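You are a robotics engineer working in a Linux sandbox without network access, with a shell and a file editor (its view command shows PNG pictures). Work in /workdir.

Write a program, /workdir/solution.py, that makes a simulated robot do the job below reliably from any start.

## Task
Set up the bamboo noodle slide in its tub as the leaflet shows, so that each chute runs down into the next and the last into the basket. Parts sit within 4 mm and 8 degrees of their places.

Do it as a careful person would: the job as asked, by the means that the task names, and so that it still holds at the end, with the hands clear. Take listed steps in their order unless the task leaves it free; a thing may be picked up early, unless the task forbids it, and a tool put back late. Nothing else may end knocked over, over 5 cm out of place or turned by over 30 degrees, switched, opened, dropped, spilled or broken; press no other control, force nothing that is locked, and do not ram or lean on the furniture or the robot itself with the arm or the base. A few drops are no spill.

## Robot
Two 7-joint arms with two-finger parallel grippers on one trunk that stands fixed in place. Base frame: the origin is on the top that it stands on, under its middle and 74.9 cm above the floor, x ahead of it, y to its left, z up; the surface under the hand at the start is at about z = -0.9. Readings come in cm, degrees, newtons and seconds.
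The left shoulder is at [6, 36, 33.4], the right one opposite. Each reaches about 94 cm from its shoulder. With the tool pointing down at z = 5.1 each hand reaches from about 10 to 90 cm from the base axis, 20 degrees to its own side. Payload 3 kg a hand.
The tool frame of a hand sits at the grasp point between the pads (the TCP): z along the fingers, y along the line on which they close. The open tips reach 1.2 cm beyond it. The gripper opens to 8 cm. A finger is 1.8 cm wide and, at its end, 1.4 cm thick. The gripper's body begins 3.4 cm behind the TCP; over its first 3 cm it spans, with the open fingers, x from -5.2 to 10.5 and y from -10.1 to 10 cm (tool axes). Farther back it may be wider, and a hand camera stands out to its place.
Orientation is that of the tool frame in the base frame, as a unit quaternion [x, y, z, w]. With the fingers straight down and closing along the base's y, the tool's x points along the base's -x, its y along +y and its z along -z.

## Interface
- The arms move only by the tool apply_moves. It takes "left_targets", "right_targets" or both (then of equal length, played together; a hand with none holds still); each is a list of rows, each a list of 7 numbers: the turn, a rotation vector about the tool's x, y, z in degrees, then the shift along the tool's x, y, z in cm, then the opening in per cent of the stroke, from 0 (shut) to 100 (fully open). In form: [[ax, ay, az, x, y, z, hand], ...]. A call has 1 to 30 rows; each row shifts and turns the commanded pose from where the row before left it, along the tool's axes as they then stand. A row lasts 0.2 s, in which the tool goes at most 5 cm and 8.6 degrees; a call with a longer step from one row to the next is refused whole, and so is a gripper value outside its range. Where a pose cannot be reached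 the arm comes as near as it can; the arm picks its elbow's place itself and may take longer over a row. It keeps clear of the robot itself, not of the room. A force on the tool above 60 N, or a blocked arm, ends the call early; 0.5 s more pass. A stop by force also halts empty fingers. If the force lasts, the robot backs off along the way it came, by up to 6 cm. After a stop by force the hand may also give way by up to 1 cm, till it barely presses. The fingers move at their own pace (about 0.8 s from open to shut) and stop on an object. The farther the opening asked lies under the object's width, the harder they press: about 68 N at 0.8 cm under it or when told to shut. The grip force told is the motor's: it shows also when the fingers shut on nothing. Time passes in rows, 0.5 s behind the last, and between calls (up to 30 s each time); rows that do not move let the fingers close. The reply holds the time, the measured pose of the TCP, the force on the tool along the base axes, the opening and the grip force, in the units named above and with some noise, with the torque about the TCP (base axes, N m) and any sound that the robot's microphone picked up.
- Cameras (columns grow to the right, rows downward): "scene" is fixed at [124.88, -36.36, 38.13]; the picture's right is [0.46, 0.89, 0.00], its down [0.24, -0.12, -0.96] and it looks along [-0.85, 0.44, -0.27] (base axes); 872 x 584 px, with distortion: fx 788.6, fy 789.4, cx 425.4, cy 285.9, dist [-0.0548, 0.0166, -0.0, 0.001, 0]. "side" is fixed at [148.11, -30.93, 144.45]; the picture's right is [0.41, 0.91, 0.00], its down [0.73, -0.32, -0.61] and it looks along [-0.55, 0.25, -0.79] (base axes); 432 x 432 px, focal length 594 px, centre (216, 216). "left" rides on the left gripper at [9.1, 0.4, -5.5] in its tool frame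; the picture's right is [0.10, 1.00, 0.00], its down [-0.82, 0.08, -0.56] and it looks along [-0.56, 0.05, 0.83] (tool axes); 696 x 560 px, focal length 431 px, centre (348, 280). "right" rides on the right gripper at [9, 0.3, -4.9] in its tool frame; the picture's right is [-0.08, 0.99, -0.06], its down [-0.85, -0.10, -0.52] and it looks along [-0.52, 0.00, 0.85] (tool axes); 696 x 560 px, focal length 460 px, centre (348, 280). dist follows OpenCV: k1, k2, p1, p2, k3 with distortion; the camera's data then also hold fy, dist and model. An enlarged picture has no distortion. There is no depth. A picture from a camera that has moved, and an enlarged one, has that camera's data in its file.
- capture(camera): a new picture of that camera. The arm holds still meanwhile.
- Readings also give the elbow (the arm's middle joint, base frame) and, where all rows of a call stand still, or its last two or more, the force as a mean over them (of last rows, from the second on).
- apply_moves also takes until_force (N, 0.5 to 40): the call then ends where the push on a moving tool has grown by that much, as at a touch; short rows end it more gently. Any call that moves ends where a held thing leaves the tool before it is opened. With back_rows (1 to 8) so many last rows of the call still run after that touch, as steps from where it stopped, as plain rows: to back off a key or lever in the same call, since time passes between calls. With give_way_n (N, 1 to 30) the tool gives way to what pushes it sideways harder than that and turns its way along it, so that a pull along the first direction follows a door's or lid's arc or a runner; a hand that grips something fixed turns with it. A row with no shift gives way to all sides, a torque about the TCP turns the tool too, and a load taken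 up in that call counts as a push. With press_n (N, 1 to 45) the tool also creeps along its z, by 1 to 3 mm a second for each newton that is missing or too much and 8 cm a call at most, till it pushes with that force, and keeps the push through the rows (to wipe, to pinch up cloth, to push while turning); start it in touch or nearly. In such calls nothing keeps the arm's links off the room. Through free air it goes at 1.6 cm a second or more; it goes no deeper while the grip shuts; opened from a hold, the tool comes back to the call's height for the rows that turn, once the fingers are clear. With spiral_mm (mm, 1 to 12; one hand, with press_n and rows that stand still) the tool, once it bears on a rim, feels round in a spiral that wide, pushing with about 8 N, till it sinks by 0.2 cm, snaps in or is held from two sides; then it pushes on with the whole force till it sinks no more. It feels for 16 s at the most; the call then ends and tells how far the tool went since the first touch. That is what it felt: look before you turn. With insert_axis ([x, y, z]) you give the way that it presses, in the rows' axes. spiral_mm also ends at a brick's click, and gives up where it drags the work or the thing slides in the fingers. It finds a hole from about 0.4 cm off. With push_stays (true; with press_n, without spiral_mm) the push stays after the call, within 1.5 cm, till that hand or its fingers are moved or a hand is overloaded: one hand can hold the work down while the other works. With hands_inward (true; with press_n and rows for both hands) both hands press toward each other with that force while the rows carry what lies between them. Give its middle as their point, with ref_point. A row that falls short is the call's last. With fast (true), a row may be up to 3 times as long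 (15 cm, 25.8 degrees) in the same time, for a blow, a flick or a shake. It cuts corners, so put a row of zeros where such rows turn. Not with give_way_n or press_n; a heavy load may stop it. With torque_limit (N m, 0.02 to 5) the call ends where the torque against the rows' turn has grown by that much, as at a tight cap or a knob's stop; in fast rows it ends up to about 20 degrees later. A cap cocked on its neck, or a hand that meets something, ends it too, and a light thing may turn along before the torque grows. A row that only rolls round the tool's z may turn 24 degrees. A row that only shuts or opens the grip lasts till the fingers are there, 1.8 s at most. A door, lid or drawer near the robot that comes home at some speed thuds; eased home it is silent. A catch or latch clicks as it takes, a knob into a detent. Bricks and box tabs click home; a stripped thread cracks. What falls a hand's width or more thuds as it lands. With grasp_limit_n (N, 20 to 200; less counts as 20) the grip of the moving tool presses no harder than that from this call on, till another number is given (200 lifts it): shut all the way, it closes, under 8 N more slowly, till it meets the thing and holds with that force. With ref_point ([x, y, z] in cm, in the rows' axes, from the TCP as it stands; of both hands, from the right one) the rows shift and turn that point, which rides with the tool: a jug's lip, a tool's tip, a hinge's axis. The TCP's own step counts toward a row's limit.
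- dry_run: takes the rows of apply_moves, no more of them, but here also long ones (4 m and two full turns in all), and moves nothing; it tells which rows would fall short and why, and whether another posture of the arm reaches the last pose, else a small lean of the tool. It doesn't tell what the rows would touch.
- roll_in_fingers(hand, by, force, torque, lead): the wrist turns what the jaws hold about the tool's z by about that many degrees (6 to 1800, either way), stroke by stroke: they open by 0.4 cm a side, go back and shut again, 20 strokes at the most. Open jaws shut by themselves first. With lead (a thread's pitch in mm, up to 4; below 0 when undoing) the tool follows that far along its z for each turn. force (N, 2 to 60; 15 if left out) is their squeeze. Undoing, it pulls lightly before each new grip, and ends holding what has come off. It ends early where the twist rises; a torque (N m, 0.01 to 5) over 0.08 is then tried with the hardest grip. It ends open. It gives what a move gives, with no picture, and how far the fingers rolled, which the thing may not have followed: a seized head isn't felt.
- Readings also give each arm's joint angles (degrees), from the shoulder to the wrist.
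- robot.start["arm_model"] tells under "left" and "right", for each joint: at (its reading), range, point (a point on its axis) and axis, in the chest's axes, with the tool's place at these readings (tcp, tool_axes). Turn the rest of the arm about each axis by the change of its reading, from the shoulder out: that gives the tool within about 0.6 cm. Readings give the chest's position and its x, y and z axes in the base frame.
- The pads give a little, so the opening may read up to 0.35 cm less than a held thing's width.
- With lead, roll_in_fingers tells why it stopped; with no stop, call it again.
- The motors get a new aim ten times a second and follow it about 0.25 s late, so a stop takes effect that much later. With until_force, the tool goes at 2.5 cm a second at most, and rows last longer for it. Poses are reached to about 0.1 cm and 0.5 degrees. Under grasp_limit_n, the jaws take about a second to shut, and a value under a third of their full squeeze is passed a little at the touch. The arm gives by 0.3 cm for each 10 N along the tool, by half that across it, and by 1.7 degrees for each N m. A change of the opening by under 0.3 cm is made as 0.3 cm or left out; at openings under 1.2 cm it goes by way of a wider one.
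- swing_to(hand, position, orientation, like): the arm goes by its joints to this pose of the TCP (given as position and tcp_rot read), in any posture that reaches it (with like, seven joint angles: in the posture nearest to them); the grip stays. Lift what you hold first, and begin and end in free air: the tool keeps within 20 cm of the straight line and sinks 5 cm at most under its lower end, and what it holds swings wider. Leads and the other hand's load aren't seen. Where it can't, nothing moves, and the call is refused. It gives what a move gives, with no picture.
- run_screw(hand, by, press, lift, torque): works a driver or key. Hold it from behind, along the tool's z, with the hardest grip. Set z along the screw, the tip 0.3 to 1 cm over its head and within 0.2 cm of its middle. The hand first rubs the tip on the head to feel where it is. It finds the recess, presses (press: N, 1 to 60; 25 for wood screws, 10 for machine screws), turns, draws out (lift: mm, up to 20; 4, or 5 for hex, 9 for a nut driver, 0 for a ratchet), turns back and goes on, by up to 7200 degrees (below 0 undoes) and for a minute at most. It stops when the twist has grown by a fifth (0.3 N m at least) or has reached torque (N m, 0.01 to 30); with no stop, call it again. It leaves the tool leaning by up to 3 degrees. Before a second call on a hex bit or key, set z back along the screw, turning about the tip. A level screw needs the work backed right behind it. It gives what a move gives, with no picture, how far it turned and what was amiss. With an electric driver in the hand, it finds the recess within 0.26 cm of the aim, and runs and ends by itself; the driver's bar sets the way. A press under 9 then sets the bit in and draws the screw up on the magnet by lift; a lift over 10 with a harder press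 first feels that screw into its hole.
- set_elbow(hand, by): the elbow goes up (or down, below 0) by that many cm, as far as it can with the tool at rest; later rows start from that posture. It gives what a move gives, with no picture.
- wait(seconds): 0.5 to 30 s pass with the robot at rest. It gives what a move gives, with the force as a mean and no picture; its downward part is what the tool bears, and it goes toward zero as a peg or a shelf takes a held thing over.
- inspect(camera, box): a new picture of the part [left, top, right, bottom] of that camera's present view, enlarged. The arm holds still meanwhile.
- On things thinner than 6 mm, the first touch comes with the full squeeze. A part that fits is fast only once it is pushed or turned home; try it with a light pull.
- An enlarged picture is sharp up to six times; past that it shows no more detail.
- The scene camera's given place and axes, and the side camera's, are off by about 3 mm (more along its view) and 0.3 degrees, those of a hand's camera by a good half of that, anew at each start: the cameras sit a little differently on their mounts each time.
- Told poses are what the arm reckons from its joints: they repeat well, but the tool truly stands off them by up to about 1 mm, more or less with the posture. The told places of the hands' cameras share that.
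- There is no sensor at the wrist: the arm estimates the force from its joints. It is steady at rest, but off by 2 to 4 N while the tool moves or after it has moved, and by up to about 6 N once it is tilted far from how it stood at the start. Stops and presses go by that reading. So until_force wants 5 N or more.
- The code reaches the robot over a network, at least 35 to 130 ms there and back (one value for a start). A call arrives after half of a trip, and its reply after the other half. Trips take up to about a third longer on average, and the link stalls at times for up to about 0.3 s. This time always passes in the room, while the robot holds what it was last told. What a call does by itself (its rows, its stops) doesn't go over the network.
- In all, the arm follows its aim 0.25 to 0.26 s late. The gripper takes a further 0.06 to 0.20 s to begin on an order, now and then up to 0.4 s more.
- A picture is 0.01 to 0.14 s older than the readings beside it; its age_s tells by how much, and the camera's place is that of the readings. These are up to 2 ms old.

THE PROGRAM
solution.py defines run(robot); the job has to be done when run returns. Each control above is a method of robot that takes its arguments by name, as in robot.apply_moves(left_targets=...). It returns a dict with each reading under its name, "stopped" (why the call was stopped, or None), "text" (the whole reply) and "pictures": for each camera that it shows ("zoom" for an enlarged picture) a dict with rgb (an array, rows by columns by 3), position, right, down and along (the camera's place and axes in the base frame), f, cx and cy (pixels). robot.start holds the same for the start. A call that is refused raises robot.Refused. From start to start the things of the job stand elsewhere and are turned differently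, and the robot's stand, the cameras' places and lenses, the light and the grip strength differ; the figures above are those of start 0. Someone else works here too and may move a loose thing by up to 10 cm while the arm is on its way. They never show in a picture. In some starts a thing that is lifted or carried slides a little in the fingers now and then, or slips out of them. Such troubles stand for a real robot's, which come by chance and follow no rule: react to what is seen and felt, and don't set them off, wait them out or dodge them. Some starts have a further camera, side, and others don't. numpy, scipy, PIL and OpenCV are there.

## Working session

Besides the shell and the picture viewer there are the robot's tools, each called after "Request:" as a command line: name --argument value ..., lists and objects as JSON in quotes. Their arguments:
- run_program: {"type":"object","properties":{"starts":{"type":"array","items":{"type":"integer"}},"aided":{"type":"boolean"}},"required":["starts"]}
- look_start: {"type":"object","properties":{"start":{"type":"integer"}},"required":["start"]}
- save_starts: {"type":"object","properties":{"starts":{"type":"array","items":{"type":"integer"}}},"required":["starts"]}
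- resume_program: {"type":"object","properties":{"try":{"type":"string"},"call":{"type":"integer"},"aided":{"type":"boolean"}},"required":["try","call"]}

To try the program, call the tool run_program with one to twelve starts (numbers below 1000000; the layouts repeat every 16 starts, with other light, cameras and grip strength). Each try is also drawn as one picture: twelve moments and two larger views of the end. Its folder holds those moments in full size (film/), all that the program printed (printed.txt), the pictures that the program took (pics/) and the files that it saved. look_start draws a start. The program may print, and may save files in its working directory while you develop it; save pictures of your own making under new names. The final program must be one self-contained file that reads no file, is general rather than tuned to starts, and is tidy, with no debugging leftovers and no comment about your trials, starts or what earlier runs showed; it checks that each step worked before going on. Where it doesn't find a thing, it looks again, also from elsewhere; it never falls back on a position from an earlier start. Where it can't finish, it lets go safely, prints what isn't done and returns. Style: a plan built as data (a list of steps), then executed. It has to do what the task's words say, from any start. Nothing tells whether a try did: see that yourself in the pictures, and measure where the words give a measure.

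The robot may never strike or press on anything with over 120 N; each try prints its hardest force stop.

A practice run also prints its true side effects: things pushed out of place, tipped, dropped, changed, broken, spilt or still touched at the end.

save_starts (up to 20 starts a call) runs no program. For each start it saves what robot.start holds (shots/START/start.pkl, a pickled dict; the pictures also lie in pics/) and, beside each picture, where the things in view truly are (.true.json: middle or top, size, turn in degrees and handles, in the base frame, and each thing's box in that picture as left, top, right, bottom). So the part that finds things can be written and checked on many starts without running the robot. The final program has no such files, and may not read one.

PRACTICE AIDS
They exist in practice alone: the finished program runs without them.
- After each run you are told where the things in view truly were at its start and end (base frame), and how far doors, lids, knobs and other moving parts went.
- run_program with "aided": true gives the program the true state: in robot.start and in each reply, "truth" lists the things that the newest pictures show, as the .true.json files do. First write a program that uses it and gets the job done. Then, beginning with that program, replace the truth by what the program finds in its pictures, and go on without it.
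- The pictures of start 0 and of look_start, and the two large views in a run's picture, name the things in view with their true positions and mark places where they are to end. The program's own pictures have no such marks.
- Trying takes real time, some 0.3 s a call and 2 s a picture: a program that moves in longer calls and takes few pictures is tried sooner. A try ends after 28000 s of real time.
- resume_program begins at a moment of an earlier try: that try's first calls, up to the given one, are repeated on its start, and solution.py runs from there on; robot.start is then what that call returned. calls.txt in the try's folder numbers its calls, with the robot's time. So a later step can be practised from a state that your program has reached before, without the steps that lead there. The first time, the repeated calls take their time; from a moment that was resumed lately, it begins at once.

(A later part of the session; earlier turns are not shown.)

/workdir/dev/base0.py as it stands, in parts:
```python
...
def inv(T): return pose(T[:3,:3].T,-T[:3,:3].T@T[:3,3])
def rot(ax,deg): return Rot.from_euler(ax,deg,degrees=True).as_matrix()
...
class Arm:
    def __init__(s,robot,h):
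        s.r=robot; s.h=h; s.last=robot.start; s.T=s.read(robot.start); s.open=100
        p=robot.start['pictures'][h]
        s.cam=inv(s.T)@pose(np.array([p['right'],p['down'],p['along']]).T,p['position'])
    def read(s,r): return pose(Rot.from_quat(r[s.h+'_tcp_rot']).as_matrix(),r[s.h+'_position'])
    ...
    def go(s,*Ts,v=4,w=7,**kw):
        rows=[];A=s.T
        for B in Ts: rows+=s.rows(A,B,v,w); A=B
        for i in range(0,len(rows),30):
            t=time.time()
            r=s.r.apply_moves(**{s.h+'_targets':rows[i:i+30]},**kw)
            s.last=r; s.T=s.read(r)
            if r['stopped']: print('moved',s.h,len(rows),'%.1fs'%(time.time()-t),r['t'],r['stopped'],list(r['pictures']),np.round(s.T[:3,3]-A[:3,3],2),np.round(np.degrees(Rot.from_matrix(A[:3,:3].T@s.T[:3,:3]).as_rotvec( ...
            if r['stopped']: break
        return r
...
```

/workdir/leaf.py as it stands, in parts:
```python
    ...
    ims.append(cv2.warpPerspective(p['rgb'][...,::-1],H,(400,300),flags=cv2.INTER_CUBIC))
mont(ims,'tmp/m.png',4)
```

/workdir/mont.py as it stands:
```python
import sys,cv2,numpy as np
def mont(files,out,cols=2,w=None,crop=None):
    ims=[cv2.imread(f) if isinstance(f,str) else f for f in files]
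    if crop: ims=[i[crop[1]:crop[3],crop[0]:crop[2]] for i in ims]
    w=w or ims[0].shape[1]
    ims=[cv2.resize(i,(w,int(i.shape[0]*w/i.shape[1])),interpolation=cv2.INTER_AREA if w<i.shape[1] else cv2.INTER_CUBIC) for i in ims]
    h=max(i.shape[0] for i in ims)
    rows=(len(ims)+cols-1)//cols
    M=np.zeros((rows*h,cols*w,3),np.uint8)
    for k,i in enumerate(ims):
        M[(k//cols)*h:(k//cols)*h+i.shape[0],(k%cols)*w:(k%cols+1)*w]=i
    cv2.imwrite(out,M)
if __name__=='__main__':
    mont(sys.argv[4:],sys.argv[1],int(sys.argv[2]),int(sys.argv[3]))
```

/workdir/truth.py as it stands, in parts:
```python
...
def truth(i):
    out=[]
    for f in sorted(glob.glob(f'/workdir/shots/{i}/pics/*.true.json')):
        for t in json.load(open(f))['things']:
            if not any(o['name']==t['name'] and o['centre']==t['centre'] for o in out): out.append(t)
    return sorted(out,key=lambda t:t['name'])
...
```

```bash
cd /workdir; mkdir -p src; cat > src/00_head.py <<'E'
"""Sets up the bamboo noodle slide in its tub, in the order of the leaflet.

The parts are found by fitting meshes of them to the edges in the pictures. Every move is first played through
on a model of the arm and checked for room. Lengths are in cm, angles in degrees, poses are 4 x 4 matrices.
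"""
import itertools
from dataclasses import dataclass

import cv2
import numpy as np
from scipy import ndimage
from scipy.spatial import ConvexHull, cKDTree
from scipy.spatial.transform import Rotation


class Trouble(Exception):
    """A step did not work out; the program looks again and retries."""


# ---------------------------------------------------------------- poses

UP = np.array([0.0, 0.0, 1.0])


def pose(rotation=None, position=(0, 0, 0)):
    T = np.eye(4)
    if rotation is not None:
        T[:3, :3] = rotation
    T[:3, 3] = position
    return T


def shift(x=0.0, y=0.0, z=0.0):
    return pose(None, (x, y, z))


def spin(vector):
    """Rotation matrix of a rotation vector in radians."""
    return cv2.Rodrigues(np.asarray(vector, float))[0]


def spin_of(matrix):
    return Rotation.from_matrix(matrix[:3, :3]).as_rotvec()


def turn(axis, degrees):
    return pose(spin(np.eye(3)["xyz".index(axis)] * np.radians(degrees)))


def inverse(T):
    return pose(T[:3, :3].T, -T[:3, :3].T @ T[:3, 3])


def carry(T, points):
    return np.asarray(points, float) @ T[:3, :3].T + T[:3, 3]


def unit(v):
    return v / np.maximum(np.linalg.norm(v, axis=-1, keepdims=True), 1e-12)


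def angle(a, b):
    return float(np.degrees(np.arccos(np.clip(unit(a) @ unit(b), -1, 1))))


def heading(v):
    return float(np.degrees(np.arctan2(v[1], v[0])))


def wrap(degrees, period=360.0):
    return (degrees + period / 2) % period - period / 2


def apart(A, B):
    """Distance and angle between two poses."""
    cosine = (np.trace(A[:3, :3].T @ B[:3, :3]) - 1) / 2
    return float(np.linalg.norm(A[:3, 3] - B[:3, 3])), float(np.degrees(np.arccos(np.clip(cosine, -1, 1))))


DOWN = turn("y", 180)


E
cat > src/10_mesh.py <<'E'
# ---------------------------------------------------------------- meshes

PLAIN, GREEN, DARK = 0, 1, 2


def circle(radius, z, sides=32):
    a = np.arange(sides) * 2 * np.pi / sides
    return np.c_[radius * np.cos(a), radius * np.sin(a), np.full(sides, z)]


def rectangle(half_x, half_y, z):
    return np.array([[1, -1, 1], [1, 1, 1], [-1, 1, 1], [-1, -1, 1]]) * [half_x, half_y, float(z)]


def loft(loops, paint=PLAIN, at=None, closed=True):
    """Faces (quad, paint) between successive loops; paint is one value or one for each band."""
    faces = []
    for low, high, colour in zip(loops, loops[1:], np.broadcast_to(paint, len(loops) - 1)):
        for i in range(len(low) - (not closed)):
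            j = (i + 1) % len(low)
            quad = np.array([low[i], low[j], high[j], high[i]])
            faces.append((quad if at is None else carry(at, quad), colour))
    return faces


def lathe(profile, paint=PLAIN, at=None):
    return loft([circle(r, z) for r, z in profile], paint, at)


def block(half_x, half_y, height, chamfer=0.0, paint=PLAIN, at=None):
    loops = [rectangle(half_x, half_y, 0), rectangle(half_x, half_y, height - chamfer)]
    if chamfer:
        loops.append(rectangle(half_x - chamfer, half_y - chamfer, height))
    if at is not None:
        loops = [carry(at, loop) for loop in loops]
    return loft(loops, paint) + [(loops[0][::-1], paint), (loops[-1], paint)]


class Shape:
    """A mesh of quads, with points along its edges and a cloud of points on its faces."""

    def __init__(self, faces, step=0.4):
        self.quads = q = np.array([quad for quad, _ in faces])
        self.paint = np.array([paint for _, paint in faces])
        area = np.cross(q[:, 2] - q[:, 0], q[:, 3] - q[:, 1]) / 2
        self.normals = unit(area)
        self.corners = np.unique(q.reshape(-1, 3).round(4), axis=0)
        self.middle = (self.corners.min(0) + self.corners.max(0)) / 2
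        self.radius = np.linalg.norm(self.corners - self.middle, axis=1).max()
        self._sample_edges(step)
        self._sample_faces(np.linalg.norm(area, axis=1), step)

    def _sample_edges(self, step):
        sides = {}
        for face, corner in itertools.product(range(len(self.quads)), range(4)):
            ends = frozenset(tuple(self.quads[face, k % 4].round(4)) for k in (corner, corner + 1))
            if len(ends) == 2:
                sides.setdefault(ends, []).append((face, corner))
        rows = []
        for ends, users in sides.items():
            length = np.linalg.norm(np.subtract(*ends))
            count = int(np.ceil(max(length / step, min(length, 1.4) / 0.25)))
            rows += [(*users[0], users[-1][0], (k + 0.5) / count) for k in range(count)]
        self.samples = rows = np.array(rows)
        face, corner, other = rows[:, :3].astype(int).T
        a, b = self.quads[face, corner], self.quads[face, (corner + 1) % 4]
        self.edge_points, self.edge_ways = a + (b - a) * rows[:, 3:], unit(b - a)
        self.edge_faces = np.c_[face, other]
        bent = np.sum(self.normals[face] * self.normals[other], 1) < 0.8
        self.edge_shows = (self.paint[face] != self.paint[other]) | (bent & (self.paint[face] == PLAIN))

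    def _sample_faces(self, area, step):
        count = int(area.sum() / step ** 2)
        k = np.arange(count) + 0.5
        self.cloud_faces = np.searchsorted(np.cumsum(area), k * area.sum() / count)
        u, v = (k * 0.754878 % 1)[:, None], (k * 0.569840 % 1)[:, None]
        q = self.quads[self.cloud_faces]
        self.cloud = (q[:, 0] * (1 - u) + q[:, 1] * u) * (1 - v) + (q[:, 3] * (1 - u) + q[:, 2] * u) * v

    def facing(self, eye):
        return np.sum(self.normals * unit(eye - self.quads.mean(1)), 1)

    def hides(self, eye, points, slack=0.05):
        """Which of the points lie behind this mesh, seen from the eye."""
        hidden = np.zeros(len(points), bool)
        reach = np.linalg.norm(points - eye, axis=1)
        rays = (points - eye) / reach[:, None]
        near = np.flatnonzero(np.linalg.norm(np.cross(rays, self.middle - eye), axis=1) < self.radius)
        if len(near):
            front = self.facing(eye) > 0
            q, normals = self.quads[front] - eye, self.normals[front]
            walls = np.cross(np.roll(q, -1, 1), q)
            inside = np.ones((len(near), len(q)), bool)
            for k in range(4):
                inside &= rays[near] @ walls[:, k].T >= -1e-9
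            ray, face = np.nonzero(inside)
            ray = near[ray]
            depth = np.sum(normals[face] * q[face, 0], 1) / np.minimum(np.sum(normals[face] * rays[ray], 1), -1e-9)
            hidden[ray[depth < reach[ray] - slack]] = True
        return hidden

    def outline(self, eye):
        """The edge points seen from the eye: their numbers and the paints to their left and right."""
        front = (self.facing(eye) > 0)[self.edge_faces]
        index = np.flatnonzero((front[:, 0] != front[:, 1]) | (self.edge_shows & front.any(1)))
        index = index[~self.hides(eye, self.edge_points[index])]
        return index, np.where(front[index], self.paint[self.edge_faces[index]], PLAIN)

    def skin(self, eye, most=150):
        """Some cloud points that are seen squarely from the eye, and their paints."""
        index = np.flatnonzero(self.facing(eye)[self.cloud_faces] > 0.4)
        index = index[::len(index) // most + 1]
        index = index[~self.hides(eye, self.cloud[index])]
        return self.cloud[index], self.paint[self.cloud_faces[index]]


class Thing:
    """A shape at a size and a pose."""

    def __init__(self, kind, shape, T, size=1.0):
        self.kind, self.shape, self.T, self.size = kind, shape, T, size
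        self.score = 0.0

    def at(self, T):
        return Thing(self.kind, self.shape, T, self.size)

    def outward(self, points):
        return carry(self.T, np.asarray(points, float) * self.size)

    def inward(self, points):
        return carry(inverse(self.T), points) / self.size

    def hides(self, eye, points):
        return self.shape.hides(self.inward(eye), self.inward(points), 0.3)

    @property
    def middle(self):
        return self.outward(self.shape.middle)

    @property
    def corners(self):
        return self.outward(self.shape.corners)

    @property
    def cloud(self):
        return np.r_[self.outward(self.shape.cloud), self.corners]

    @property
    def tilt(self):
        return angle(self.T[:3, 2], UP)


E
cat > src/30_fit.py <<'E'
# ---------------------------------------------------------------- pictures and edge fitting

def camera_pose(picture):
    u, _, vt = np.linalg.svd(np.array([picture["right"], picture["down"], picture["along"]]).T)
    return pose(u @ vt, picture["position"])


class View:
    """One picture. Its layers: log brightness, two log colour ratios and greenness."""

    def __init__(self, picture, camera, mounts, blinds=()):
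        self.camera, self.mounts, self.blinds = camera, mounts, list(blinds)
        self.told = camera_pose(picture)
        self.f, self.centre = picture["f"], np.array([picture["cx"], picture["cy"]]) - 0.5
        rgb = cv2.GaussianBlur(np.asarray(picture["rgb"], np.float32), (0, 0), 0.8)
        self.rgb, self.extent = rgb, np.array(rgb.shape[1::-1])

    @property
    def T(self):
        return self.told @ self.mounts[self.camera]

    def project(self, points):
        local = carry(inverse(self.T), points)
        depth = np.maximum(local[..., 2], 0.1)
        return local[..., :2] / depth[..., None] * self.f + self.centre, depth

    def framed(self, pixels, margin=3):
        return np.all((pixels >= margin) & (pixels <= self.extent - 1 - margin), -1)

    def sees(self, points, others=()):
        seen = self.framed(self.project(points)[0])
        for other in [*self.blinds, *others]:
            if seen.any():
                seen[seen] = ~other.hides(self.T[:3, 3], points[seen])
        return seen

    def colours(self, pixels):
        return cv2.remap(self.rgb, pixels.astype(np.float32), None, cv2.INTER_LINEAR, None, cv2.BORDER_REPLICATE)


def greenness(rgb):
    return np.log((rgb[..., 1] + 10) / (np.maximum(rgb[..., 0], rgb[..., 2]) + 10))


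def is_green(rgb):
    return np.clip((greenness(rgb) - 0.08) / 0.12, 0, 1)


CONTRAST = np.array([[0.33, 0.34, 0.33], [-1.6, 1.6, 0.0], [0.5, 0.5, -1.0]], np.float32).T
FAINT_EDGE = 0.022


class Trace:
    """The edges of a thing that a view should show, and the search for them in the picture."""

    def __init__(self, thing, view, others=()):
        self.thing, self.view = thing, view
        index, paints = thing.shape.outline(thing.inward(view.T[:3, 3]))
        seen = view.sees(thing.outward(thing.shape.edge_points[index]), others)
        self.index, paints = index[seen], paints[seen]
        self.share = seen.mean()
        self.dark = (paints[:, 0] == DARK) * 1.0 - (paints[:, 1] == DARK)
        self.green = ((paints[:, 0] == GREEN) * 1.0 - (paints[:, 1] == GREEN)) * (self.dark == 0)

    def search(self, reach):
        """Looks across each edge, up to reach cm away. Sets how far off it was found, and how clearly."""
        thing, view = self.thing, self.view
        self.points = thing.outward(thing.shape.edge_points[self.index])
        pixels, depth = view.project(self.points)
        ahead = view.project(self.points + 0.01 * thing.shape.edge_ways[self.index] @ thing.T[:3, :3].T)[0]
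        along = unit(ahead - pixels)
        left = np.c_[along[:, 1], -along[:, 0]]
        self.pixel = depth / view.f
        span = np.maximum(reach / self.pixel, 2.0)
        stride = np.maximum(span / 24, 0.7)
        half = int(np.ceil(np.max(span / stride))) + 2
        offsets = np.arange(-half, half + 1) * stride[:, None]
        line = pixels[:, None] + offsets[..., None] * left[:, None]
        spread = (np.clip(0.05 / self.pixel, 0.8, 3.0)[:, None] * along)[:, None]
        rgb = sum(view.colours(line + k * spread) for k in (-2, -1, 0, 1, 2)) / 5
        change = rgb[:, 2:] - rgb[:, :-2]
        level = ndimage.uniform_filter1d(rgb, 7, axis=1)[:, 1:-1] + 20
        strength = np.linalg.norm(change / level @ CONTRAST, axis=2)
        green = greenness(rgb)
        wrong = (self.dark[:, None] * change.sum(2) > 0) | (self.green[:, None] * (green[:, 2:] - green[:, :-2]) < 0)
        steep = np.linalg.norm(change @ CONTRAST, axis=2)
        before, here, after = steep[:, :-2], steep[:, 1:-1], steep[:, 2:]
        peak = (here >= before) & (here > after) & ~wrong[:, 1:-1] & view.framed(line[:, 2:-2], 1)
        found = offsets[:, 2:-2] + stride[:, None] * (after - before) / np.maximum(4 * here - 2 * (before + after), 1e-6)
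        clear = np.where(peak, strength[:, 1:-1] ** 2 / (strength[:, 1:-1] ** 2 + (2 * FAINT_EDGE) ** 2), 0)
        found = np.where(peak, found, 0)
        merit = clear * strength[:, 1:-1] ** 0.3 * np.exp(-(found / span[:, None]) ** 2)
        best = np.arange(len(pixels)), merit.argmax(1)
        self.off, self.clear, self.span = found[best] * self.pixel, clear[best], span * self.pixel
        slant = np.sum(left * (pixels - view.centre), 1) / view.f
        self.across = np.c_[left, -slant] @ view.T[:3, :3].T
        return self

    def weights(self, off):
        noise = 0.03 ** 2 + (0.5 * self.pixel) ** 2
        return self.clear / noise / (1 + (off / (0.35 * self.span)) ** 2) ** 2

    def by_pose(self, pivot):
        """How the edges move in the picture with a turn about the pivot and with a shift."""
        return np.c_[np.cross(self.points - pivot, self.across), self.across]

    def hits(self):
        self.search(0.12)
        return self.clear * np.exp(-self.off ** 2 / (0.07 ** 2 + self.pixel ** 2))


def traces(thing, views, others=()):
    near = [v for v in views if v.framed(v.project(thing.corners[::3])[0]).any()]
    return [t for t in (Trace(thing, v, others) for v in near) if len(t.index) >= 12]


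def nudged(T, step, pivot):
    rotation = spin(step[:3])
    return pose(rotation, pivot - rotation @ pivot + step[3:6]) @ T


def robust_step(found, slopes, stiffness, pull=0.0):
    """The least-squares step that lays the edges on those found, with little heed to strays."""
    step = np.zeros(len(stiffness))
    for soften in (3.0, 1.7, 1.0):
        normal, right = np.diag(stiffness), stiffness * pull
        for trace, slope in zip(found, slopes):
            weight = trace.weights((trace.off - slope @ step) / soften)
            normal, right = normal + slope.T @ (slope * weight[:, None]), right + slope.T @ (weight * trace.off)
        step = np.linalg.solve(normal, right)
    return step


COARSE = (0.9, 0.6, 0.4, 0.25, 0.15)
FINE = (0.3, 0.18, 0.1, 0.07)


def refine(thing, views, others=(), reaches=FINE, level=False):
    """Moves the thing's pose onto its edges in the views. With level, its tilt is kept."""
    stiffness = np.array([1e9 if level else 2e3] * 2 + [200.0, 20.0, 20.0, 20.0])
    for reach in reaches:
        found = traces(thing, views, others)
        for _ in range(2 if found else 0):
            pivot = thing.middle
            slopes = [trace.search(reach).by_pose(pivot) for trace in found]
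            thing.T = nudged(thing.T, robust_step(found, slopes, stiffness), pivot)
    return thing


def judge(thing, views, others=()):
    """Sets and returns the thing's score: how well the views bear out its edges and its green, from 0 to 1."""
    found = traces(thing, views, others)
    thing.score = 0.0
    if found and max(trace.share for trace in found) > 0.2:
        green, paints = [np.zeros(0)], [np.zeros(0)]
        for trace in found:
            points, paint = thing.shape.skin(thing.inward(trace.view.T[:3, 3]))
            points = thing.outward(points)
            seen = trace.view.sees(points, others)
            if seen.any():
                green.append(is_green(trace.view.colours(trace.view.project(points[seen])[0][None])[0]))
                paints.append(paint[seen])
        green, due = np.concatenate(green), np.concatenate(paints) == GREEN
        missing = np.sum(1 - green[due]) / (due.sum() + 0.15 * len(due) + 1)
        surplus = np.sum(green[~due]) / ((~due).sum() + 0.15 * len(due) + 1)
        thing.score = float(np.concatenate([trace.hits() for trace in found]).mean() * (1 - missing) * (1 - surplus))
    return thing.score


def calibrate(things, views, mounts, reaches, cameras=()):
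    """Fits the things' poses, their common size and how the named cameras sit on their mounts, all at once."""
    first = 6 * len(things)
    for reach in reaches:
        found = [(k, t) for k, thing in enumerate(things)
                 for t in traces(thing, views, [other for other in things if other is not thing])]
        for _ in range(2):
            stiffness = np.r_[np.tile([2e3, 2e3, 200, 20, 20, 20], len(things)),
                              np.tile([3e6] * 3 + [900] * 3, len(cameras)), 1e3]
            pull, slopes = np.zeros(len(stiffness)), []
            for k, thing in enumerate(things):
                if thing.kind == "tub":
                    stiffness[6 * k:6 * k + 2], pull[6 * k:6 * k + 3] = 1e8, np.cross(thing.T[:3, 2], UP)
            for k, camera in enumerate(cameras):
                pull[first + 6 * k:first + 6 * k + 6] = -np.r_[spin_of(mounts[camera]), mounts[camera][:3, 3]]
            for k, trace in found:
                origin, eye = trace.thing.T[:3, 3], trace.view.T
                slope = np.zeros((len(trace.index), len(stiffness)))
                slope[:, 6 * k:6 * k + 6] = trace.search(reach).by_pose(origin)
                slope[:, -1] = np.sum((trace.points - origin) * trace.across, 1)
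                if trace.view.camera in cameras:
                    at = first + 6 * cameras.index(trace.view.camera)
                    slope[:, at:at + 6] = -trace.by_pose(eye[:3, 3]) @ np.kron(np.eye(2), eye[:3, :3])
                slopes.append(slope)
            step = robust_step([trace for _, trace in found], slopes, stiffness, pull)
            for k, thing in enumerate(things):
                thing.T = nudged(thing.T, step[6 * k:6 * k + 6], thing.T[:3, 3])
                thing.size *= 1 + step[-1]
            for k, camera in enumerate(cameras):
                change = step[first + 6 * k:first + 6 * k + 6]
                mounts[camera] = mounts[camera] @ pose(spin(change[:3]), change[3:])


E
cat > dev/dims.py <<'E'
import pickle,json,sys,os
exec(''.join(open(f'/workdir/src/{f}.py').read() for f in ('00_head','10_mesh','30_fit')))
sys.path.insert(0,'/workdir')
from mont import mont
np.set_printoptions(suppress=True,linewidth=200,precision=3)
D=dict(ty=12.,th=3.2,tw=.9,tf=.8,rx=-7.5,ry=-6.2,ro=3.3,ri=2.7,rh=1.4,p0x=-1.,p0y=7.2,p1x=7.8,p1y=1.6,p2x=2.2,p2y=-7.2,pw=.62,pt=2.2,pc=.15,
 R=1.8,Rc=1.66,ch=.12,h0=16.7,h1=10.9,h2=5.1,nw=.6,nh=1.2,nc=.15,kw=.13,kr=1.86,k00=3.,k01=9.,k02=14.6,k10=3.,k11=9.,k20=3.,
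 b_f=2.5,b_fh=.8,b_r1=3.6,b_z1=2.,b_r2=4.2,b_z2=3.,b_R=4.5,b_H=4.05,b_Ri=4.25,b_fl=2.4,b_fz=.9,
 cR=2.2,cr=1.9,c0=-8.5,c1=8.5,cz=4.35,cs=10.,w0=-8.3,w1=-7.9,bx=1.3,by=1.3,bh=1.9,cut=0.)
if os.path.exists('/workdir/dev/dims.json'): D.update(json.load(open('/workdir/dev/dims.json')))
def faces(kind,D):
    g=type('G',(),D)
    if kind=='tub':
        F=loft([rectangle(13.5,g.ty,0),rectangle(13.5,g.ty,g.th),rectangle(13.5-g.tw,g.ty-g.tw,g.th),rectangle(13.5-g.tw,g.ty-g.tw,g.tf)])+[(rectangle(13.5-g.tw+.01,g.ty-g.tw+.01,g.tf),0)]
        F+=lathe([(g.ri,g.tf),(g.ro,g.tf),(g.ro,g.rh),(g.ri,g.rh),(g.ri,g.tf)],DARK,shift(g.rx,g.ry))
        for k in range(3): F+=block(g.pw,g.pw,g.pt-g.tf,g.pc,DARK,shift(D[f'p{k}x'],D[f'p{k}y'],g.tf))
        return F
    if kind in('tall','medium','short'):
        k=('tall','medium','short').index(kind); h=D[f'h{k}']
        prof=[(0,0),(g.Rc,0),(g.R,g.ch)];paint=[GREEN,GREEN]
        for j in range(3-k):
            z=D[f'k{k}{j}']; prof+=[(g.R,z-g.kw),(g.kr,z),(g.R,z+g.kw)]; paint+=[GREEN,DARK,DARK]
        prof+=[(g.R,h-g.ch),(g.Rc,h),(0,h)];paint+=[GREEN,GREEN,PLAIN]
        return lathe(prof,paint)+block(g.nw,g.nw,g.nh,g.nc,PLAIN,shift(z=h))
    if kind=='basket':
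        return lathe([(0,0),(g.b_f,0),(g.b_f,g.b_fh),(g.b_r1,g.b_z1),(g.b_r2,g.b_z2),(g.b_R,g.b_H),(g.b_Ri,g.b_H),(g.b_r2-.3,g.b_z2),(g.b_r1-.3,g.b_z1),(g.b_fl,g.b_fz),(0,g.b_fz)],[0]*9+[DARK])
    if kind=='chute':
        at=shift(z=g.cz)@turn('y',g.cs)
        def arc(r,x):
            a=np.linspace(np.pi,2*np.pi,17); P=np.c_[np.full(17,x),r*np.cos(a),r*np.sin(a)]; P[[0,-1],2]+=g.cut; return P
        F=[]
        for loops,paint in (([arc(g.cr,g.c0),arc(g.cR,g.c0),arc(g.cR,g.c1),arc(g.cr,g.c1)],[0,GREEN,0,0]),):
            F+=loft(loops+loops[:1],paint,at,closed=False)
            F+=[(carry(at,[l[0] for l in loops]),0),(carry(at,[l[-1] for l in loops[::-1]]),0)]
        F+=loft([arc(0,g.w0),arc(g.cr,g.w0)],0,at,False)+loft([arc(g.cr,g.w1),arc(0,g.w1)],0,at,False)
        loops=[arc(0,g.w0),arc(g.cr,g.w0),arc(g.cr,g.w1),arc(0,g.w1)]
        F+=[(carry(at,[l[0] for l in loops]),0),(carry(at,[l[-1] for l in loops[::-1]]),0)]
        return F+block(g.bx,g.by,g.bh)
def load(f):
    p=json.load(open(f+'.json')); p['rgb']=cv2.imread(f+'.png')[...,::-1]; return p
def draw(view,things,scale=1):
    im=cv2.resize(view.rgb[...,::-1].clip(0,255).astype('u1'),None,fx=scale,fy=scale,interpolation=cv2.INTER_CUBIC)
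    for th in things:
        for t in traces(th,[view],[o for o in things if o is not th]):
            h=t.hits()
            for p,x in zip(view.project(t.points)[0],h): cv2.circle(im,tuple(int(v) for v in ((p+.5)*scale-.5)*16),24,(0,0,255) if x<.4 else (255,255,0),-1,cv2.LINE_AA,4)
    return im
def fitdims(sets,keys,reaches):
    for reach in reaches:
        S={k:Shape(faces(k,D),.8 if k=='tub' else .4) for k in {t.kind for th,_,_ in sets for t in th}}
        dQ={}
        for kind in S:
            f,c=S[kind].samples[:,:2].astype(int).T; u=S[kind].samples[:,3:]
            for key in keys:
                Q=(np.array([q for q,_ in faces(kind,{**D,key:D[key]+1e-3})])-S[kind].quads)/1e-3
                dQ[kind,key]=Q[f,c]*(1-u)+Q[f,(c+1)%4]*u
        N=len(keys); idx=[]
        for th,views,mounts in sets:
            idx.append(N); N+=6*len(th)+6*len(mounts)+1+6*len(views)
        st=np.full(N,30.);pull=np.zeros(N);found=[];slopes=[]
        for (th,views,mounts),o in zip(sets,idx):
            cams=list(mounts); oc=o+6*len(th); os_=oc+6*len(cams); ov=os_+1
            for k,c in enumerate(cams): st[oc+6*k:oc+6*k+6]=[1e6]*3+[300]*3; pull[oc+6*k:oc+6*k+6]=-np.r_[spin_of(mounts[c]),mounts[c][:3,3]]
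            for k,v in enumerate(views):
                if not hasattr(v,'told0'): v.told0=v.told.copy()
                e=inverse(v.told0)@v.told
                st[ov+6*k:ov+6*k+6]=np.array([2e7]*3+[8000]*3)*(100 if v.camera=='scene' else 1); pull[ov+6*k:ov+6*k+6]=-np.r_[spin_of(e),e[:3,3]]
            for t in th: t.shape=S[t.kind]
            for k,t in enumerate(th):
                if t.tilt<5: st[o+6*k:o+6*k+2]=1e8; pull[o+6*k:o+6*k+3]=np.cross(t.T[:3,2],UP)
                for tr in traces(t,views,[x for x in th if x is not t]):
                    sl=np.zeros((len(tr.index),N)); tr.search(reach); eye=tr.view.T
                    sl[:,o+6*k:o+6*k+6]=tr.by_pose(t.T[:3,3]); sl[:,os_]=np.sum((tr.points-t.T[:3,3])*tr.across,1)
                    J=-tr.by_pose(eye[:3,3])@np.kron(np.eye(2),eye[:3,:3])
                    a=oc+6*cams.index(tr.view.camera); sl[:,a:a+6]=J; a=ov+6*views.index(tr.view); sl[:,a:a+6]=J
                    for j,key in enumerate(keys): sl[:,j]=np.sum(dQ[t.kind,key][tr.index]@t.T[:3,:3].T*t.size*tr.across,1)
                    found.append(tr);slopes.append(sl)
        step=robust_step(found,slopes,st,pull)
        for j,key in enumerate(keys): D[key]+=step[j]
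        for (th,views,mounts),o in zip(sets,idx):
            cams=list(mounts); oc=o+6*len(th); os_=oc+6*len(cams); ov=os_+1
            for k,t in enumerate(th): t.T=nudged(t.T,step[o+6*k:o+6*k+6],t.T[:3,3]); t.size*=1+step[os_]
            for k,c in enumerate(cams): ch=step[oc+6*k:oc+6*k+6]; mounts[c]=mounts[c]@pose(spin(ch[:3]),ch[3:])
            for k,v in enumerate(views): ch=step[ov+6*k:ov+6*k+6]; v.told=v.told@pose(spin(ch[:3]),ch[3:])
def mk(kind,x,y,z,yaw,s,extra=np.eye(4)): return Thing(kind,None,shift(x,y,z)@turn('z',yaw)@extra,s)
if __name__=='__main__':
    m1={'left':np.eye(4)}; P='runs/005_start14/pics/'
    v1=[View(load(P+f),'left',m1) for f in '003_left 005_left 008_left 010_left 013_left 015_zoom 018_zoom 020_zoom 024_zoom 027_zoom'.split()]
    s=28.2/27
    t1=[mk('tub',50.3,1.4,-.2,83,s),mk('chute',63.4,35.3,.6,78,s),mk('chute',53.6,33.6,.6,104,s)]
    m2={'right':np.eye(4),'scene':np.eye(4)}; log=pickle.load(open('runs/006_start15/log.pkl','rb'))
    v2=[View(list(r['pictures'].values())[0],'right' if i<18 else 'scene',m2) for i,(n,r,_,_) in enumerate(log) if i<18 or i>27]
    s=27.1/27
    t2=[mk('tub',51,8.3,-.3,78,s),mk('basket',59.5,-19.6,.55,0,s),mk('medium',49.1,-21.3,.55,-84,s),mk('tall',48.1,-12.4,.55,-174,s),mk('short',70,-36.1,1.5,-55,s,turn('y',90)@shift(z=-3.15)@turn('z',20))]
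    sets=[(t1,v1,m1),(t2,v2,m2)]
    fitdims(sets,'rx ry p0x p0y p1x p1y p2x p2y'.split(),[1.2,1,.8,.6,.5])
    fitdims(sets,'rx ry p0x p0y p1x p1y p2x p2y ro ri tw k00 k01 k02 k10 k11 k20 cs cz c0 c1'.split(),[.6,.5,.4,.3,.3])
    keys=[k for k in D if k not in('b_z1','b_z2','cut')]
    fitdims(sets,keys,[.3,.25,.2,.2,.15,.15,.1,.1,.08,.08,.06,.06])
    print({k:round(float(v),3) for k,v in D.items()})
    json.dump(D,open('dev/dims_fit.json','w'))
    for th,vs,m in sets:
        for t in th: print(t.kind,t.middle,round(heading(t.T[:3,0]),1),round(t.tilt,2),round(t.size,4),round(judge(t,vs,[o for o in th if o is not t]),2))
        for c in m: print(c,np.degrees(spin_of(m[c])),m[c][:3,3])
        print(np.std([np.r_[np.degrees(spin_of(inverse(v.told0)@v.told)),v.told[:3,3]-v.told0[:3,3]] for v in vs],0))
    mont([draw(v1[6],t1),draw(v1[8],t1),draw(v2[1],t2),draw(v2[8],t2),draw(v2[17],t2),draw(v2[18],t2)],'tmp/m.png',3,560)
E
time python3 dev/dims.py
```

```text
{'ty': 11.995, 'th': 3.093, 'tw': 0.761, 'tf': 1.135, 'rx': -7.629, 'ry': -6.003, 'ro': 3.41, 'ri': 2.902, 'rh': 1.828, 'p0x': -1.518, 'p0y': 7.512, 'p1x': 7.489, 'p1y': 2.107, 'p2x': 2.086, 'p2y': -7.007, 'pw': 0.592, 'pt': 1.816, 'pc': -0.475, 'R': 1.797, 'Rc': 1.651, 'ch': 0.099, 'h0': 16.628, 'h1': 10.821, 'h2': 5.034, 'nw': 0.606, 'nh': 1.289, 'nc': 0.161, 'kw': 0.165, 'kr': 1.881, 'k00': 2.999, 'k01': 8.808, 'k02': 14.615, 'k10': 2.995, 'k11': 8.807, 'k20': 3.021, 'b_f': 2.529, 'b_fh': 0.968, 'b_r1': 3.682, 'b_z1': 2.0, 'b_r2': 4.187, 'b_z2': 3.0, 'b_R': 4.517, 'b_H': 4.074, 'b_Ri': 4.521, 'b_fl': 2.493, 'b_fz': 0.714, 'cR': 2.228, 'cr': 1.863, 'c0': -8.452, 'c1': 8.546, 'cz': 4.478, 'cs': 9.44, 'w0': -8.263, 'w1': -7.838, 'bx': 1.4, 'by': 1.199, 'bh': 1.912, 'cut': 0.0}
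tub [50.28   1.397  1.46 ] 82.9 0.0 1.0446 0.76
chute [63.445 35.234  3.639] 78.3 0.0 1.0446 0.6
chute [53.598 33.521  3.679] 103.7 0.0 1.0446 0.56
left [ 0.164 -0.004 -0.043] [-0.106 -0.071  0.015]
[0.009 0.008 0.006 0.013 0.01  0.007]
tub [50.989  8.348  1.375] 78.4 0.01 1.0033 0.78
basket [ 59.484 -19.63    2.579] -6.9 0.0 1.0033 0.8
medium [ 49.12  -21.297   6.688] -84.4 0.0 1.0033 0.71
tall [ 48.073 -12.383   9.584] -173.7 0.01 1.0033 0.68
short [ 70.001 -36.062   1.5  ] -144.4 89.9 1.0033 0.71
right [-0.004 -0.052  0.042] [ 0.019 -0.102  0.002]
scene [-0.097  0.019  0.221] [-0.022  0.211  0.145]
[0.014 0.015 0.012 0.012 0.016 0.009]
real	0m13.669s
user	0m18.367s
sys	0m0.300s
```

View /workdir/tmp/m.png

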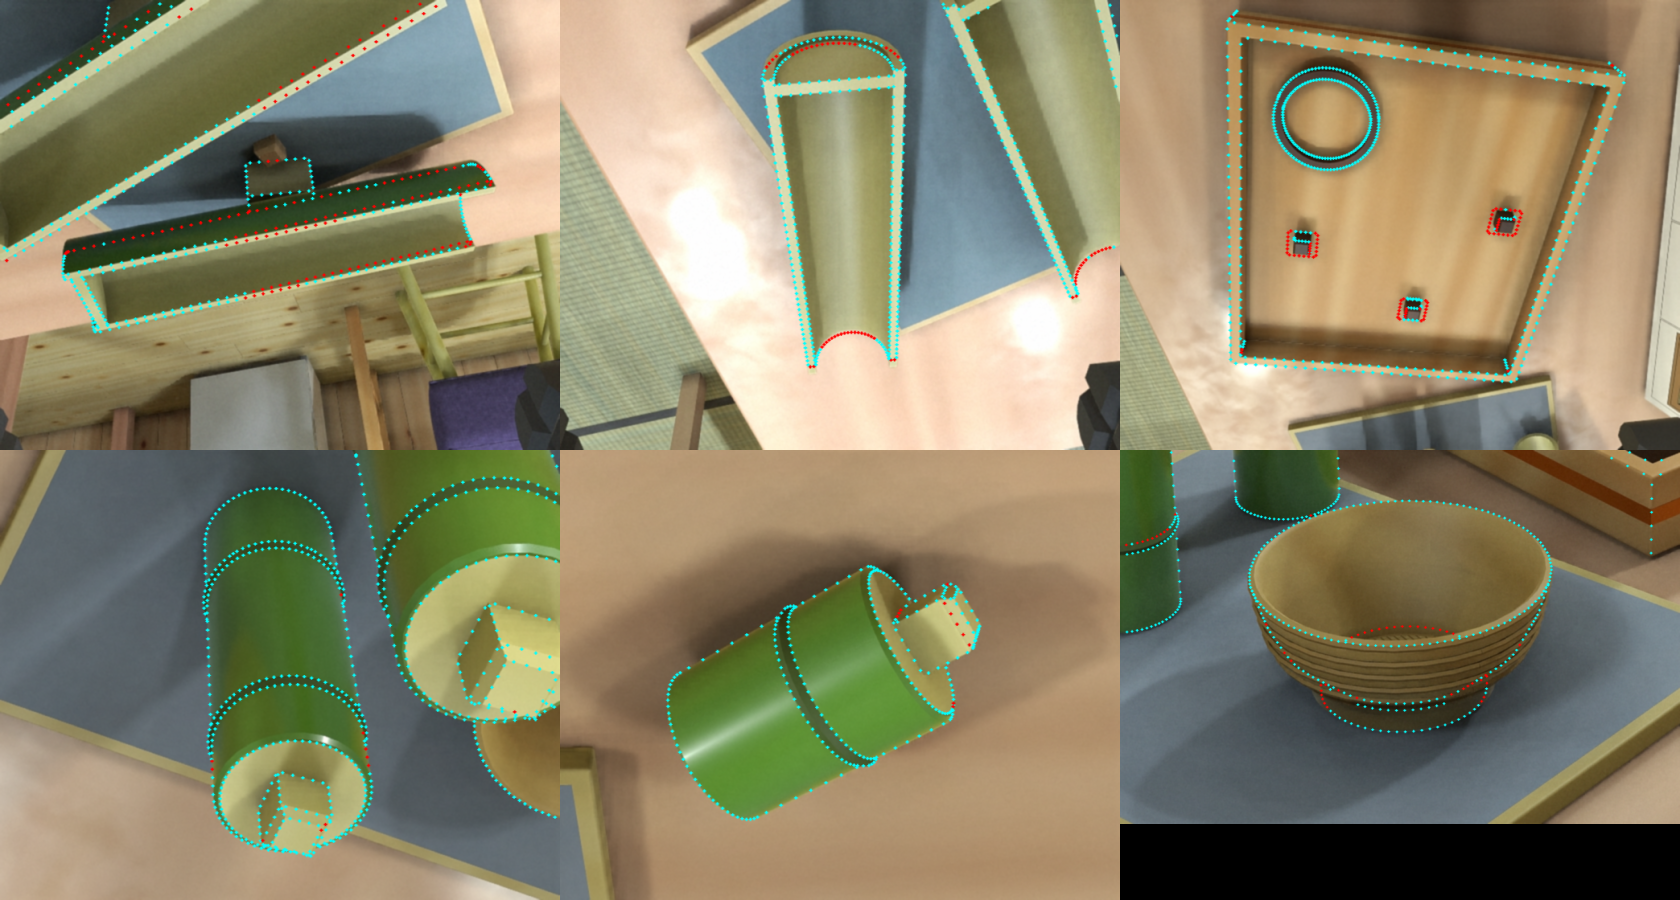

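```bash
cd /workdir; python3 - <<'E'
import json
D=json.load(open('dev/dims_fit.json'))
D.update(pw=.6,pt=2.4,pc=.16,tf=1.1,cut=.25,cz=4.25,b_Ri=4.2,b_z3=3.9,b_fz=.6,b_ri1=3.35,cR=2.2,cr=1.88)
json.dump(D,open('dev/dims.json','w'))
s=open('dev/dims.py').read()
s=s.replace("a=np.linspace(np.pi,2*np.pi,17); P=np.c_[np.full(17,x),r*np.cos(a),r*np.sin(a)]; P[[0,-1],2]+=g.cut; return P",
"e=np.arcsin((g.cut if r==g.cR else g.cuti)/r) if r else 0; a=np.linspace(np.pi-e,2*np.pi+e,17); P=np.c_[np.full(17,x),r*np.cos(a),r*np.sin(a)+(0 if r else g.cuti)]; return P")
s=s.replace("cut=0.)","cut=0.,cuti=.25,b_Rt=4.38)").replace("'b_z1','b_z2','cut')","'b_z1','b_z2','b_Ri','b_ri1','pc')")
s=s.replace("(g.b_R,g.b_H),(g.b_Ri,g.b_H),","(g.b_R,g.b_z3),(g.b_Rt,g.b_H),(g.b_Ri,g.b_z3),").replace("[0]*9+[DARK]","[0]*10+[DARK]")
s=s.replace("    fitdims(sets,'rx ry p0x p0y p1x p1y p2x p2y'.split(),[1.2,1,.8,.6,.5])\n","").replace("fitdims(sets,'rx ry p0x p0y p1x p1y p2x p2y ro ri tw k00 k01 k02 k10 k11 k20 cs cz c0 c1'.split(),[.6,.5,.4,.3,.3])","fitdims(sets,['cut','cuti','cz'],[.4,.3,.3,.2])")
s=s.replace("[.3,.25,.2,.2,.15","[.2,.2,.15").replace("draw(v2[8],t2),draw(v2[17],t2),draw(v2[18],t2)]","draw(v2[4],t2)]").replace("3,560","4,450")
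open('dev/dims.py','w').write(s)
E
time python3 dev/dims.py
```

```text
{'ty': 11.995, 'th': 3.125, 'tw': 0.76, 'tf': 1.164, 'rx': -7.629, 'ry': -6.003, 'ro': 3.41, 'ri': 2.902, 'rh': 1.859, 'p0x': -1.517, 'p0y': 7.522, 'p1x': 7.489, 'p1y': 2.108, 'p2x': 2.091, 'p2y': -7.001, 'pw': 0.591, 'pt': 2.537, 'pc': 0.16, 'R': 1.797, 'Rc': 1.651, 'ch': 0.099, 'h0': 16.63, 'h1': 10.823, 'h2': 5.033, 'nw': 0.606, 'nh': 1.288, 'nc': 0.16, 'kw': 0.165, 'kr': 1.881, 'k00': 2.999, 'k01': 8.809, 'k02': 14.617, 'k10': 2.995, 'k11': 8.808, 'k20': 3.021, 'b_f': 2.531, 'b_fh': 0.97, 'b_r1': 3.689, 'b_z1': 2.0, 'b_r2': 4.123, 'b_z2': 3.0, 'b_R': 4.566, 'b_H': 4.07, 'b_Ri': 4.2, 'b_fl': 2.492, 'b_fz': 0.723, 'cR': 2.265, 'cr': 1.913, 'c0': -8.507, 'c1': 8.516, 'cz': 4.129, 'cs': 8.056, 'w0': -8.307, 'w1': -7.885, 'bx': 1.4, 'by': 1.194, 'bh': 1.938, 'cut': 0.503, 'cuti': 0.507, 'b_Rt': 4.52, 'b_z3': 3.94, 'b_ri1': 3.35}
tub [50.278  1.402  1.439] 82.9 0.0 1.0439 0.88
chute [63.438 35.257  3.637] 78.4 0.0 1.0439 0.73
chute [53.598 33.549  3.633] 103.8 0.0 1.0439 0.8
left [ 0.207  0.039 -0.02 ] [-0.128 -0.045  0.038]
[0.008 0.008 0.008 0.009 0.006 0.005]
tub [50.989  8.347  1.364] 78.4 0.01 1.0031 0.88
basket [ 59.486 -19.631   2.587] 4.0 0.0 1.0031 0.64
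medium [ 49.119 -21.295   6.69 ] -84.4 0.0 1.0031 0.71
tall [ 48.072 -12.382   9.586] -173.7 0.01 1.0031 0.68
short [ 70.003 -36.06    1.506] 35.1 89.91 1.0031 0.65
right [-0.006 -0.052  0.044] [ 0.019 -0.101  0.005]
scene [-0.098  0.012  0.218] [-0.011  0.207  0.151]
[0.014 0.016 0.013 0.013 0.016 0.009]
real	0m9.239s
user	0m12.575s
sys	0m0.216s
```

View /workdir/tmp/m.png

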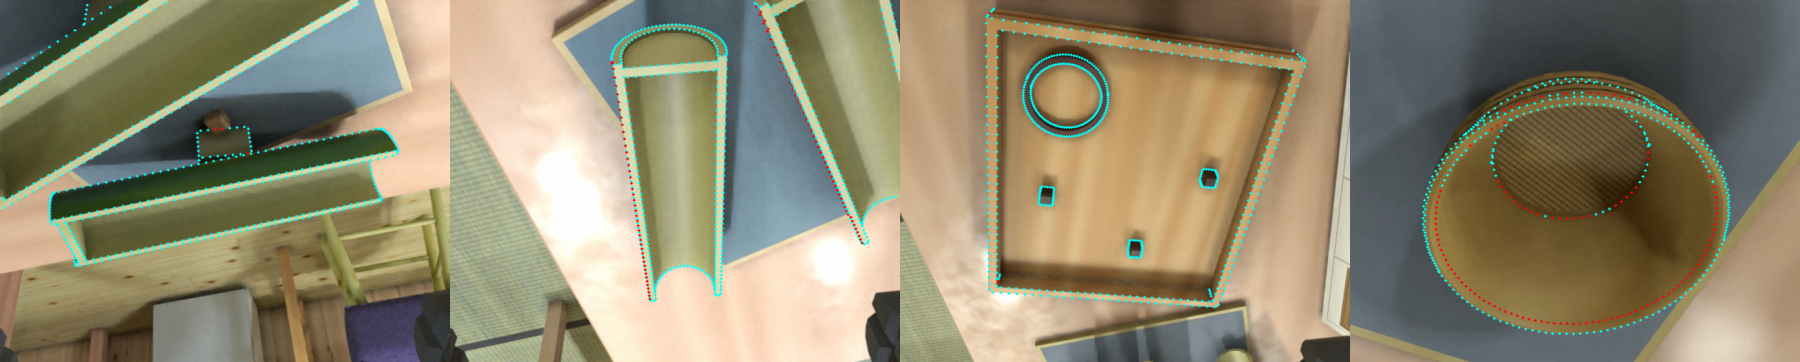

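```bash
cd /workdir; python3 - <<'E'
import json
D=json.load(open('dev/dims_fit.json')); D.update(cR=2.2,cr=1.85,cz=4.08,cut=.55,b_R=4.5,b_Rt=4.4,b_r2=4.2); json.dump(D,open('dev/dims.json','w'))
s=open('dev/dims.py').read()
import re
a=s.index("            e=np.arcsin"); b=s.index("\n",a)
s=s[:a]+"            a=np.r_[np.pi,np.linspace(np.pi,2*np.pi,17),2*np.pi]; P=np.c_[np.full(19,x),r*np.cos(a),r*np.sin(a)+(0 if r else g.cut)]; P[[0,-1],2]=g.cut; return P"+s[b:]
s=s.replace("['cut','cuti','cz'],[.4,.3,.3,.2]","['cut','cz'],[.3,.2]")
open('dev/dims.py','w').write(s)
E
python3 dev/dims.py | cut -c1-2000 | head -4 | sed 's/.*b_fz/b_fz/'
cat dev/base0.py > solution.py; sed -i 's/s.last=r; s.T=s.read(r)/s.last=r; s.T=s.read(r) if r["stopped"] else A/' solution.py; cat >> solution.py <<'E'
np.set_printoptions(suppress=True,precision=2,linewidth=200)
def szoom(robot,P,z):
    p=robot.start['pictures']['scene']
    q=(np.array(P)-p['position'])@np.array([p['right'],p['down'],p['along']]).T
    u,v=q[:2]/q[2]*p['f']+[p['cx'],p['cy']]; a,b=436/z,292/z
    u=np.clip(u,a,872-a); v=np.clip(v,b,584-b)
    return robot.inspect(camera='scene',box=[int(u-a),int(v-b),int(u+a),int(v+b)])
def run(robot):
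    L=Arm(robot,'left'); R=Arm(robot,'right'); log=[]
    def keep(n,r): log.append((n,r,R.read(R.last),L.read(L.last)))
    def err(A,T):
        M=A.read(A.last); return M[:3,3]-T[:3,3],np.degrees(Rot.from_matrix(M[:3,:3]@T[:3,:3].T).as_rotvec()),((M-T)@[0,0,15,1])[:2]
    def st(A,n): print(n,A.last['stopped'],A.last[A.h+'_gripper_width'],A.last[A.h+'_gripper_force'],A.last[A.h+'_ft_force'],A.last[A.h+'_position'])
    L.go(pose(rot('z',-100)@DOWN,[60,5,35]),pose(DOWN,[40,30,35]),pose(rot('z',60)@DOWN,[55,55,35]))
    print(L.last['left_joint angles'],L.last['left_elbow'],L.last['t'])
    r=robot.set_elbow(hand='left',by=20); print(r['left_joint angles'],r['left_elbow'],r['t'],r['left_position'],r['stopped'],[k for k in r if k not in L.last])
    r=robot.swing_to(hand='left',position=[45,45,35],orientation=[0,1,0,0],like=[-13,-20,0,135,0,60,-13]); print(r['left_joint angles'],r['t'],r['left_position'],r['stopped'],[k for k in r if k not in L.last])
    L.T=pose(DOWN,[45,45,35])
    for p,yaw in (([45,8,20],90),([52,15,20],30),([58,8,20],170)):
        T=pose(rot('z',yaw)@DOWN,p)
        R.go(pose(rot('z',90)@DOWN,[50,-10,30]),pose(p=[0,0,10])@T,pose(p=[0,0,3])@T); print('open',*err(R,pose(p=[0,0,3])@T))
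        prev=pose(p=[0,0,3])@T
        for dz in (2,1.5,1.2,1.2,1.2,0.9,0):
            G=pose(p=[0,0,dz])@T
            R.go(G@inv(R.read(R.last))@R.T,v=.3); print('  ',dz,*err(R,G),R.last['right_ft_force'])
    T=pose(rot('z',90)@DOWN,[48.1,-12.4,15.8]); up=lambda T,z:pose(p=[0,0,z])@T
    R.go(up(R.T,10),up(T,14),up(T,4)); keep('pre',robot.capture(camera='right'))
    R.go(T,until_force=8); R.open=0; R.go(T,grasp_limit_n=40); st(R,'post')
    R.go(up(T,14)); st(R,'lift'); keep('post',robot.capture(camera='right'))
    cam=robot.start['pictures']['scene']['position']; print(cam)
    S=pose(rot('z',65)@DOWN@rot('y',-85),[55,5,35]); R.go(S); keep('under',szoom(robot,(S@[0,0,15.2,1])[:3],6))
    R.go(up(T,14),up(T,.6)); R.go(up(T,-1),v=.15,until_force=6); st(R,'touch'); print(R.last['text'][:200]); R.open=100; R.go(R.T); R.go(up(T,14))
    T=pose(rot('z',120)@DOWN@rot('x',-20),np.array([59.5,-19.6,.55+3.3])+4.1*np.array([np.cos(.5236),np.sin(.5236),0]))
    if (T[:2,2]@[np.cos(.5236),np.sin(.5236)])>0: T=T@pose(rot('x',40))
    R.open=35; R.go(up(T,22),up(T,3)); keep('pre',robot.capture(camera='right')); R.go(T,until_force=8); st(R,'at'); R.open=0; R.go(T,grasp_limit_n=30); st(R,'basket'); keep('basket',szoom(robot,[59.5,-19.6,3],6))
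    R.go(up(T,22)); st(R,'lift'); keep('basket',robot.capture(camera='right'))
    S=pose(rot('z',-50)@T[:3,:3],[68,25,30]); R.go(S); keep('basket',szoom(robot,S[:3,3]+[-3,1,-1],5)); keep('basket',robot.capture(camera='right'))
    R.go(up(T,22),up(T,.6));R.go(up(T,-1),v=.15,until_force=6); st(R,'touch'); R.open=35; R.go(R.T); R.go(up(T,25))
    C=pose(rot('z',94),[55.1,40.9,.5])
    T=C@pose(rot('z',180)@DOWN,[0,0,4.1]); L.open=75
    L.go(up(T,15),up(T,3)); keep('pre',robot.capture(camera='left')); L.go(T,until_force=8); st(L,'at'); L.open=0; L.go(L.T,grasp_limit_n=30); st(L,'chute'); L.go(up(T,15)); keep('chute',robot.capture(camera='left'))
    S=pose(rot('z',-115)@DOWN@rot('y',85),[65,35,28]); L.go(S); keep('under',szoom(robot,(S@[0,0,4.1,1])[:3],6));keep('under',szoom(robot,(S@[0,0,1,1])[:3],2.2))
    L.go(up(T,15)); T=pose(p=[3.5,0,0])@T; C=pose(p=[3.5,0,0])@C; L.go(up(T,1.2));L.go(up(T,-1),v=.15,until_force=6); st(L,'touch'); L.open=75; L.go(L.T); L.go(up(T,15))
    T=C@pose(rot('y',8),[0,0,4.08])@pose(rot('z',180)@DOWN,[-8.1,0,-.1]); L.open=30
    L.go(up(T,10),up(T,3)); L.go(T,until_force=8); st(L,'at'); L.open=0; L.go(L.T,grasp_limit_n=40); st(L,'wall'); L.go(up(T,15)); st(L,'lift');keep('chute',robot.capture(camera='left'));keep('wall',szoom(robot,L.T[:3,3]+[0,6,0],2.5))
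    pickle.dump(log,open('log.pkl','wb'))
E
sed -i "s/pose(rot('z',180)@DOWN,\[-8.1,0,-.1\])/pose(rot('z',-90)@DOWN,[-8.1,0,-.1])/" solution.py
```

```text
b_fz': 0.768, 'cR': 2.209, 'cr': 1.845, 'c0': -8.515, 'c1': 8.503, 'cz': 4.043, 'cs': 8.064, 'w0': -8.32, 'w1': -7.897, 'bx': 1.4, 'by': 1.193, 'bh': 1.94, 'cut': 0.593, 'cuti': 0.507, 'b_Rt': 4.521, 'b_z3': 3.906, 'b_ri1': 3.35}
tub [50.277  1.402  1.419] 82.8 0.0 1.044 0.88
chute [63.437 35.257  3.638] 78.4 0.0 1.044 0.79
chute [53.597 33.549  3.634] 103.8 0.0 1.044 0.81
```

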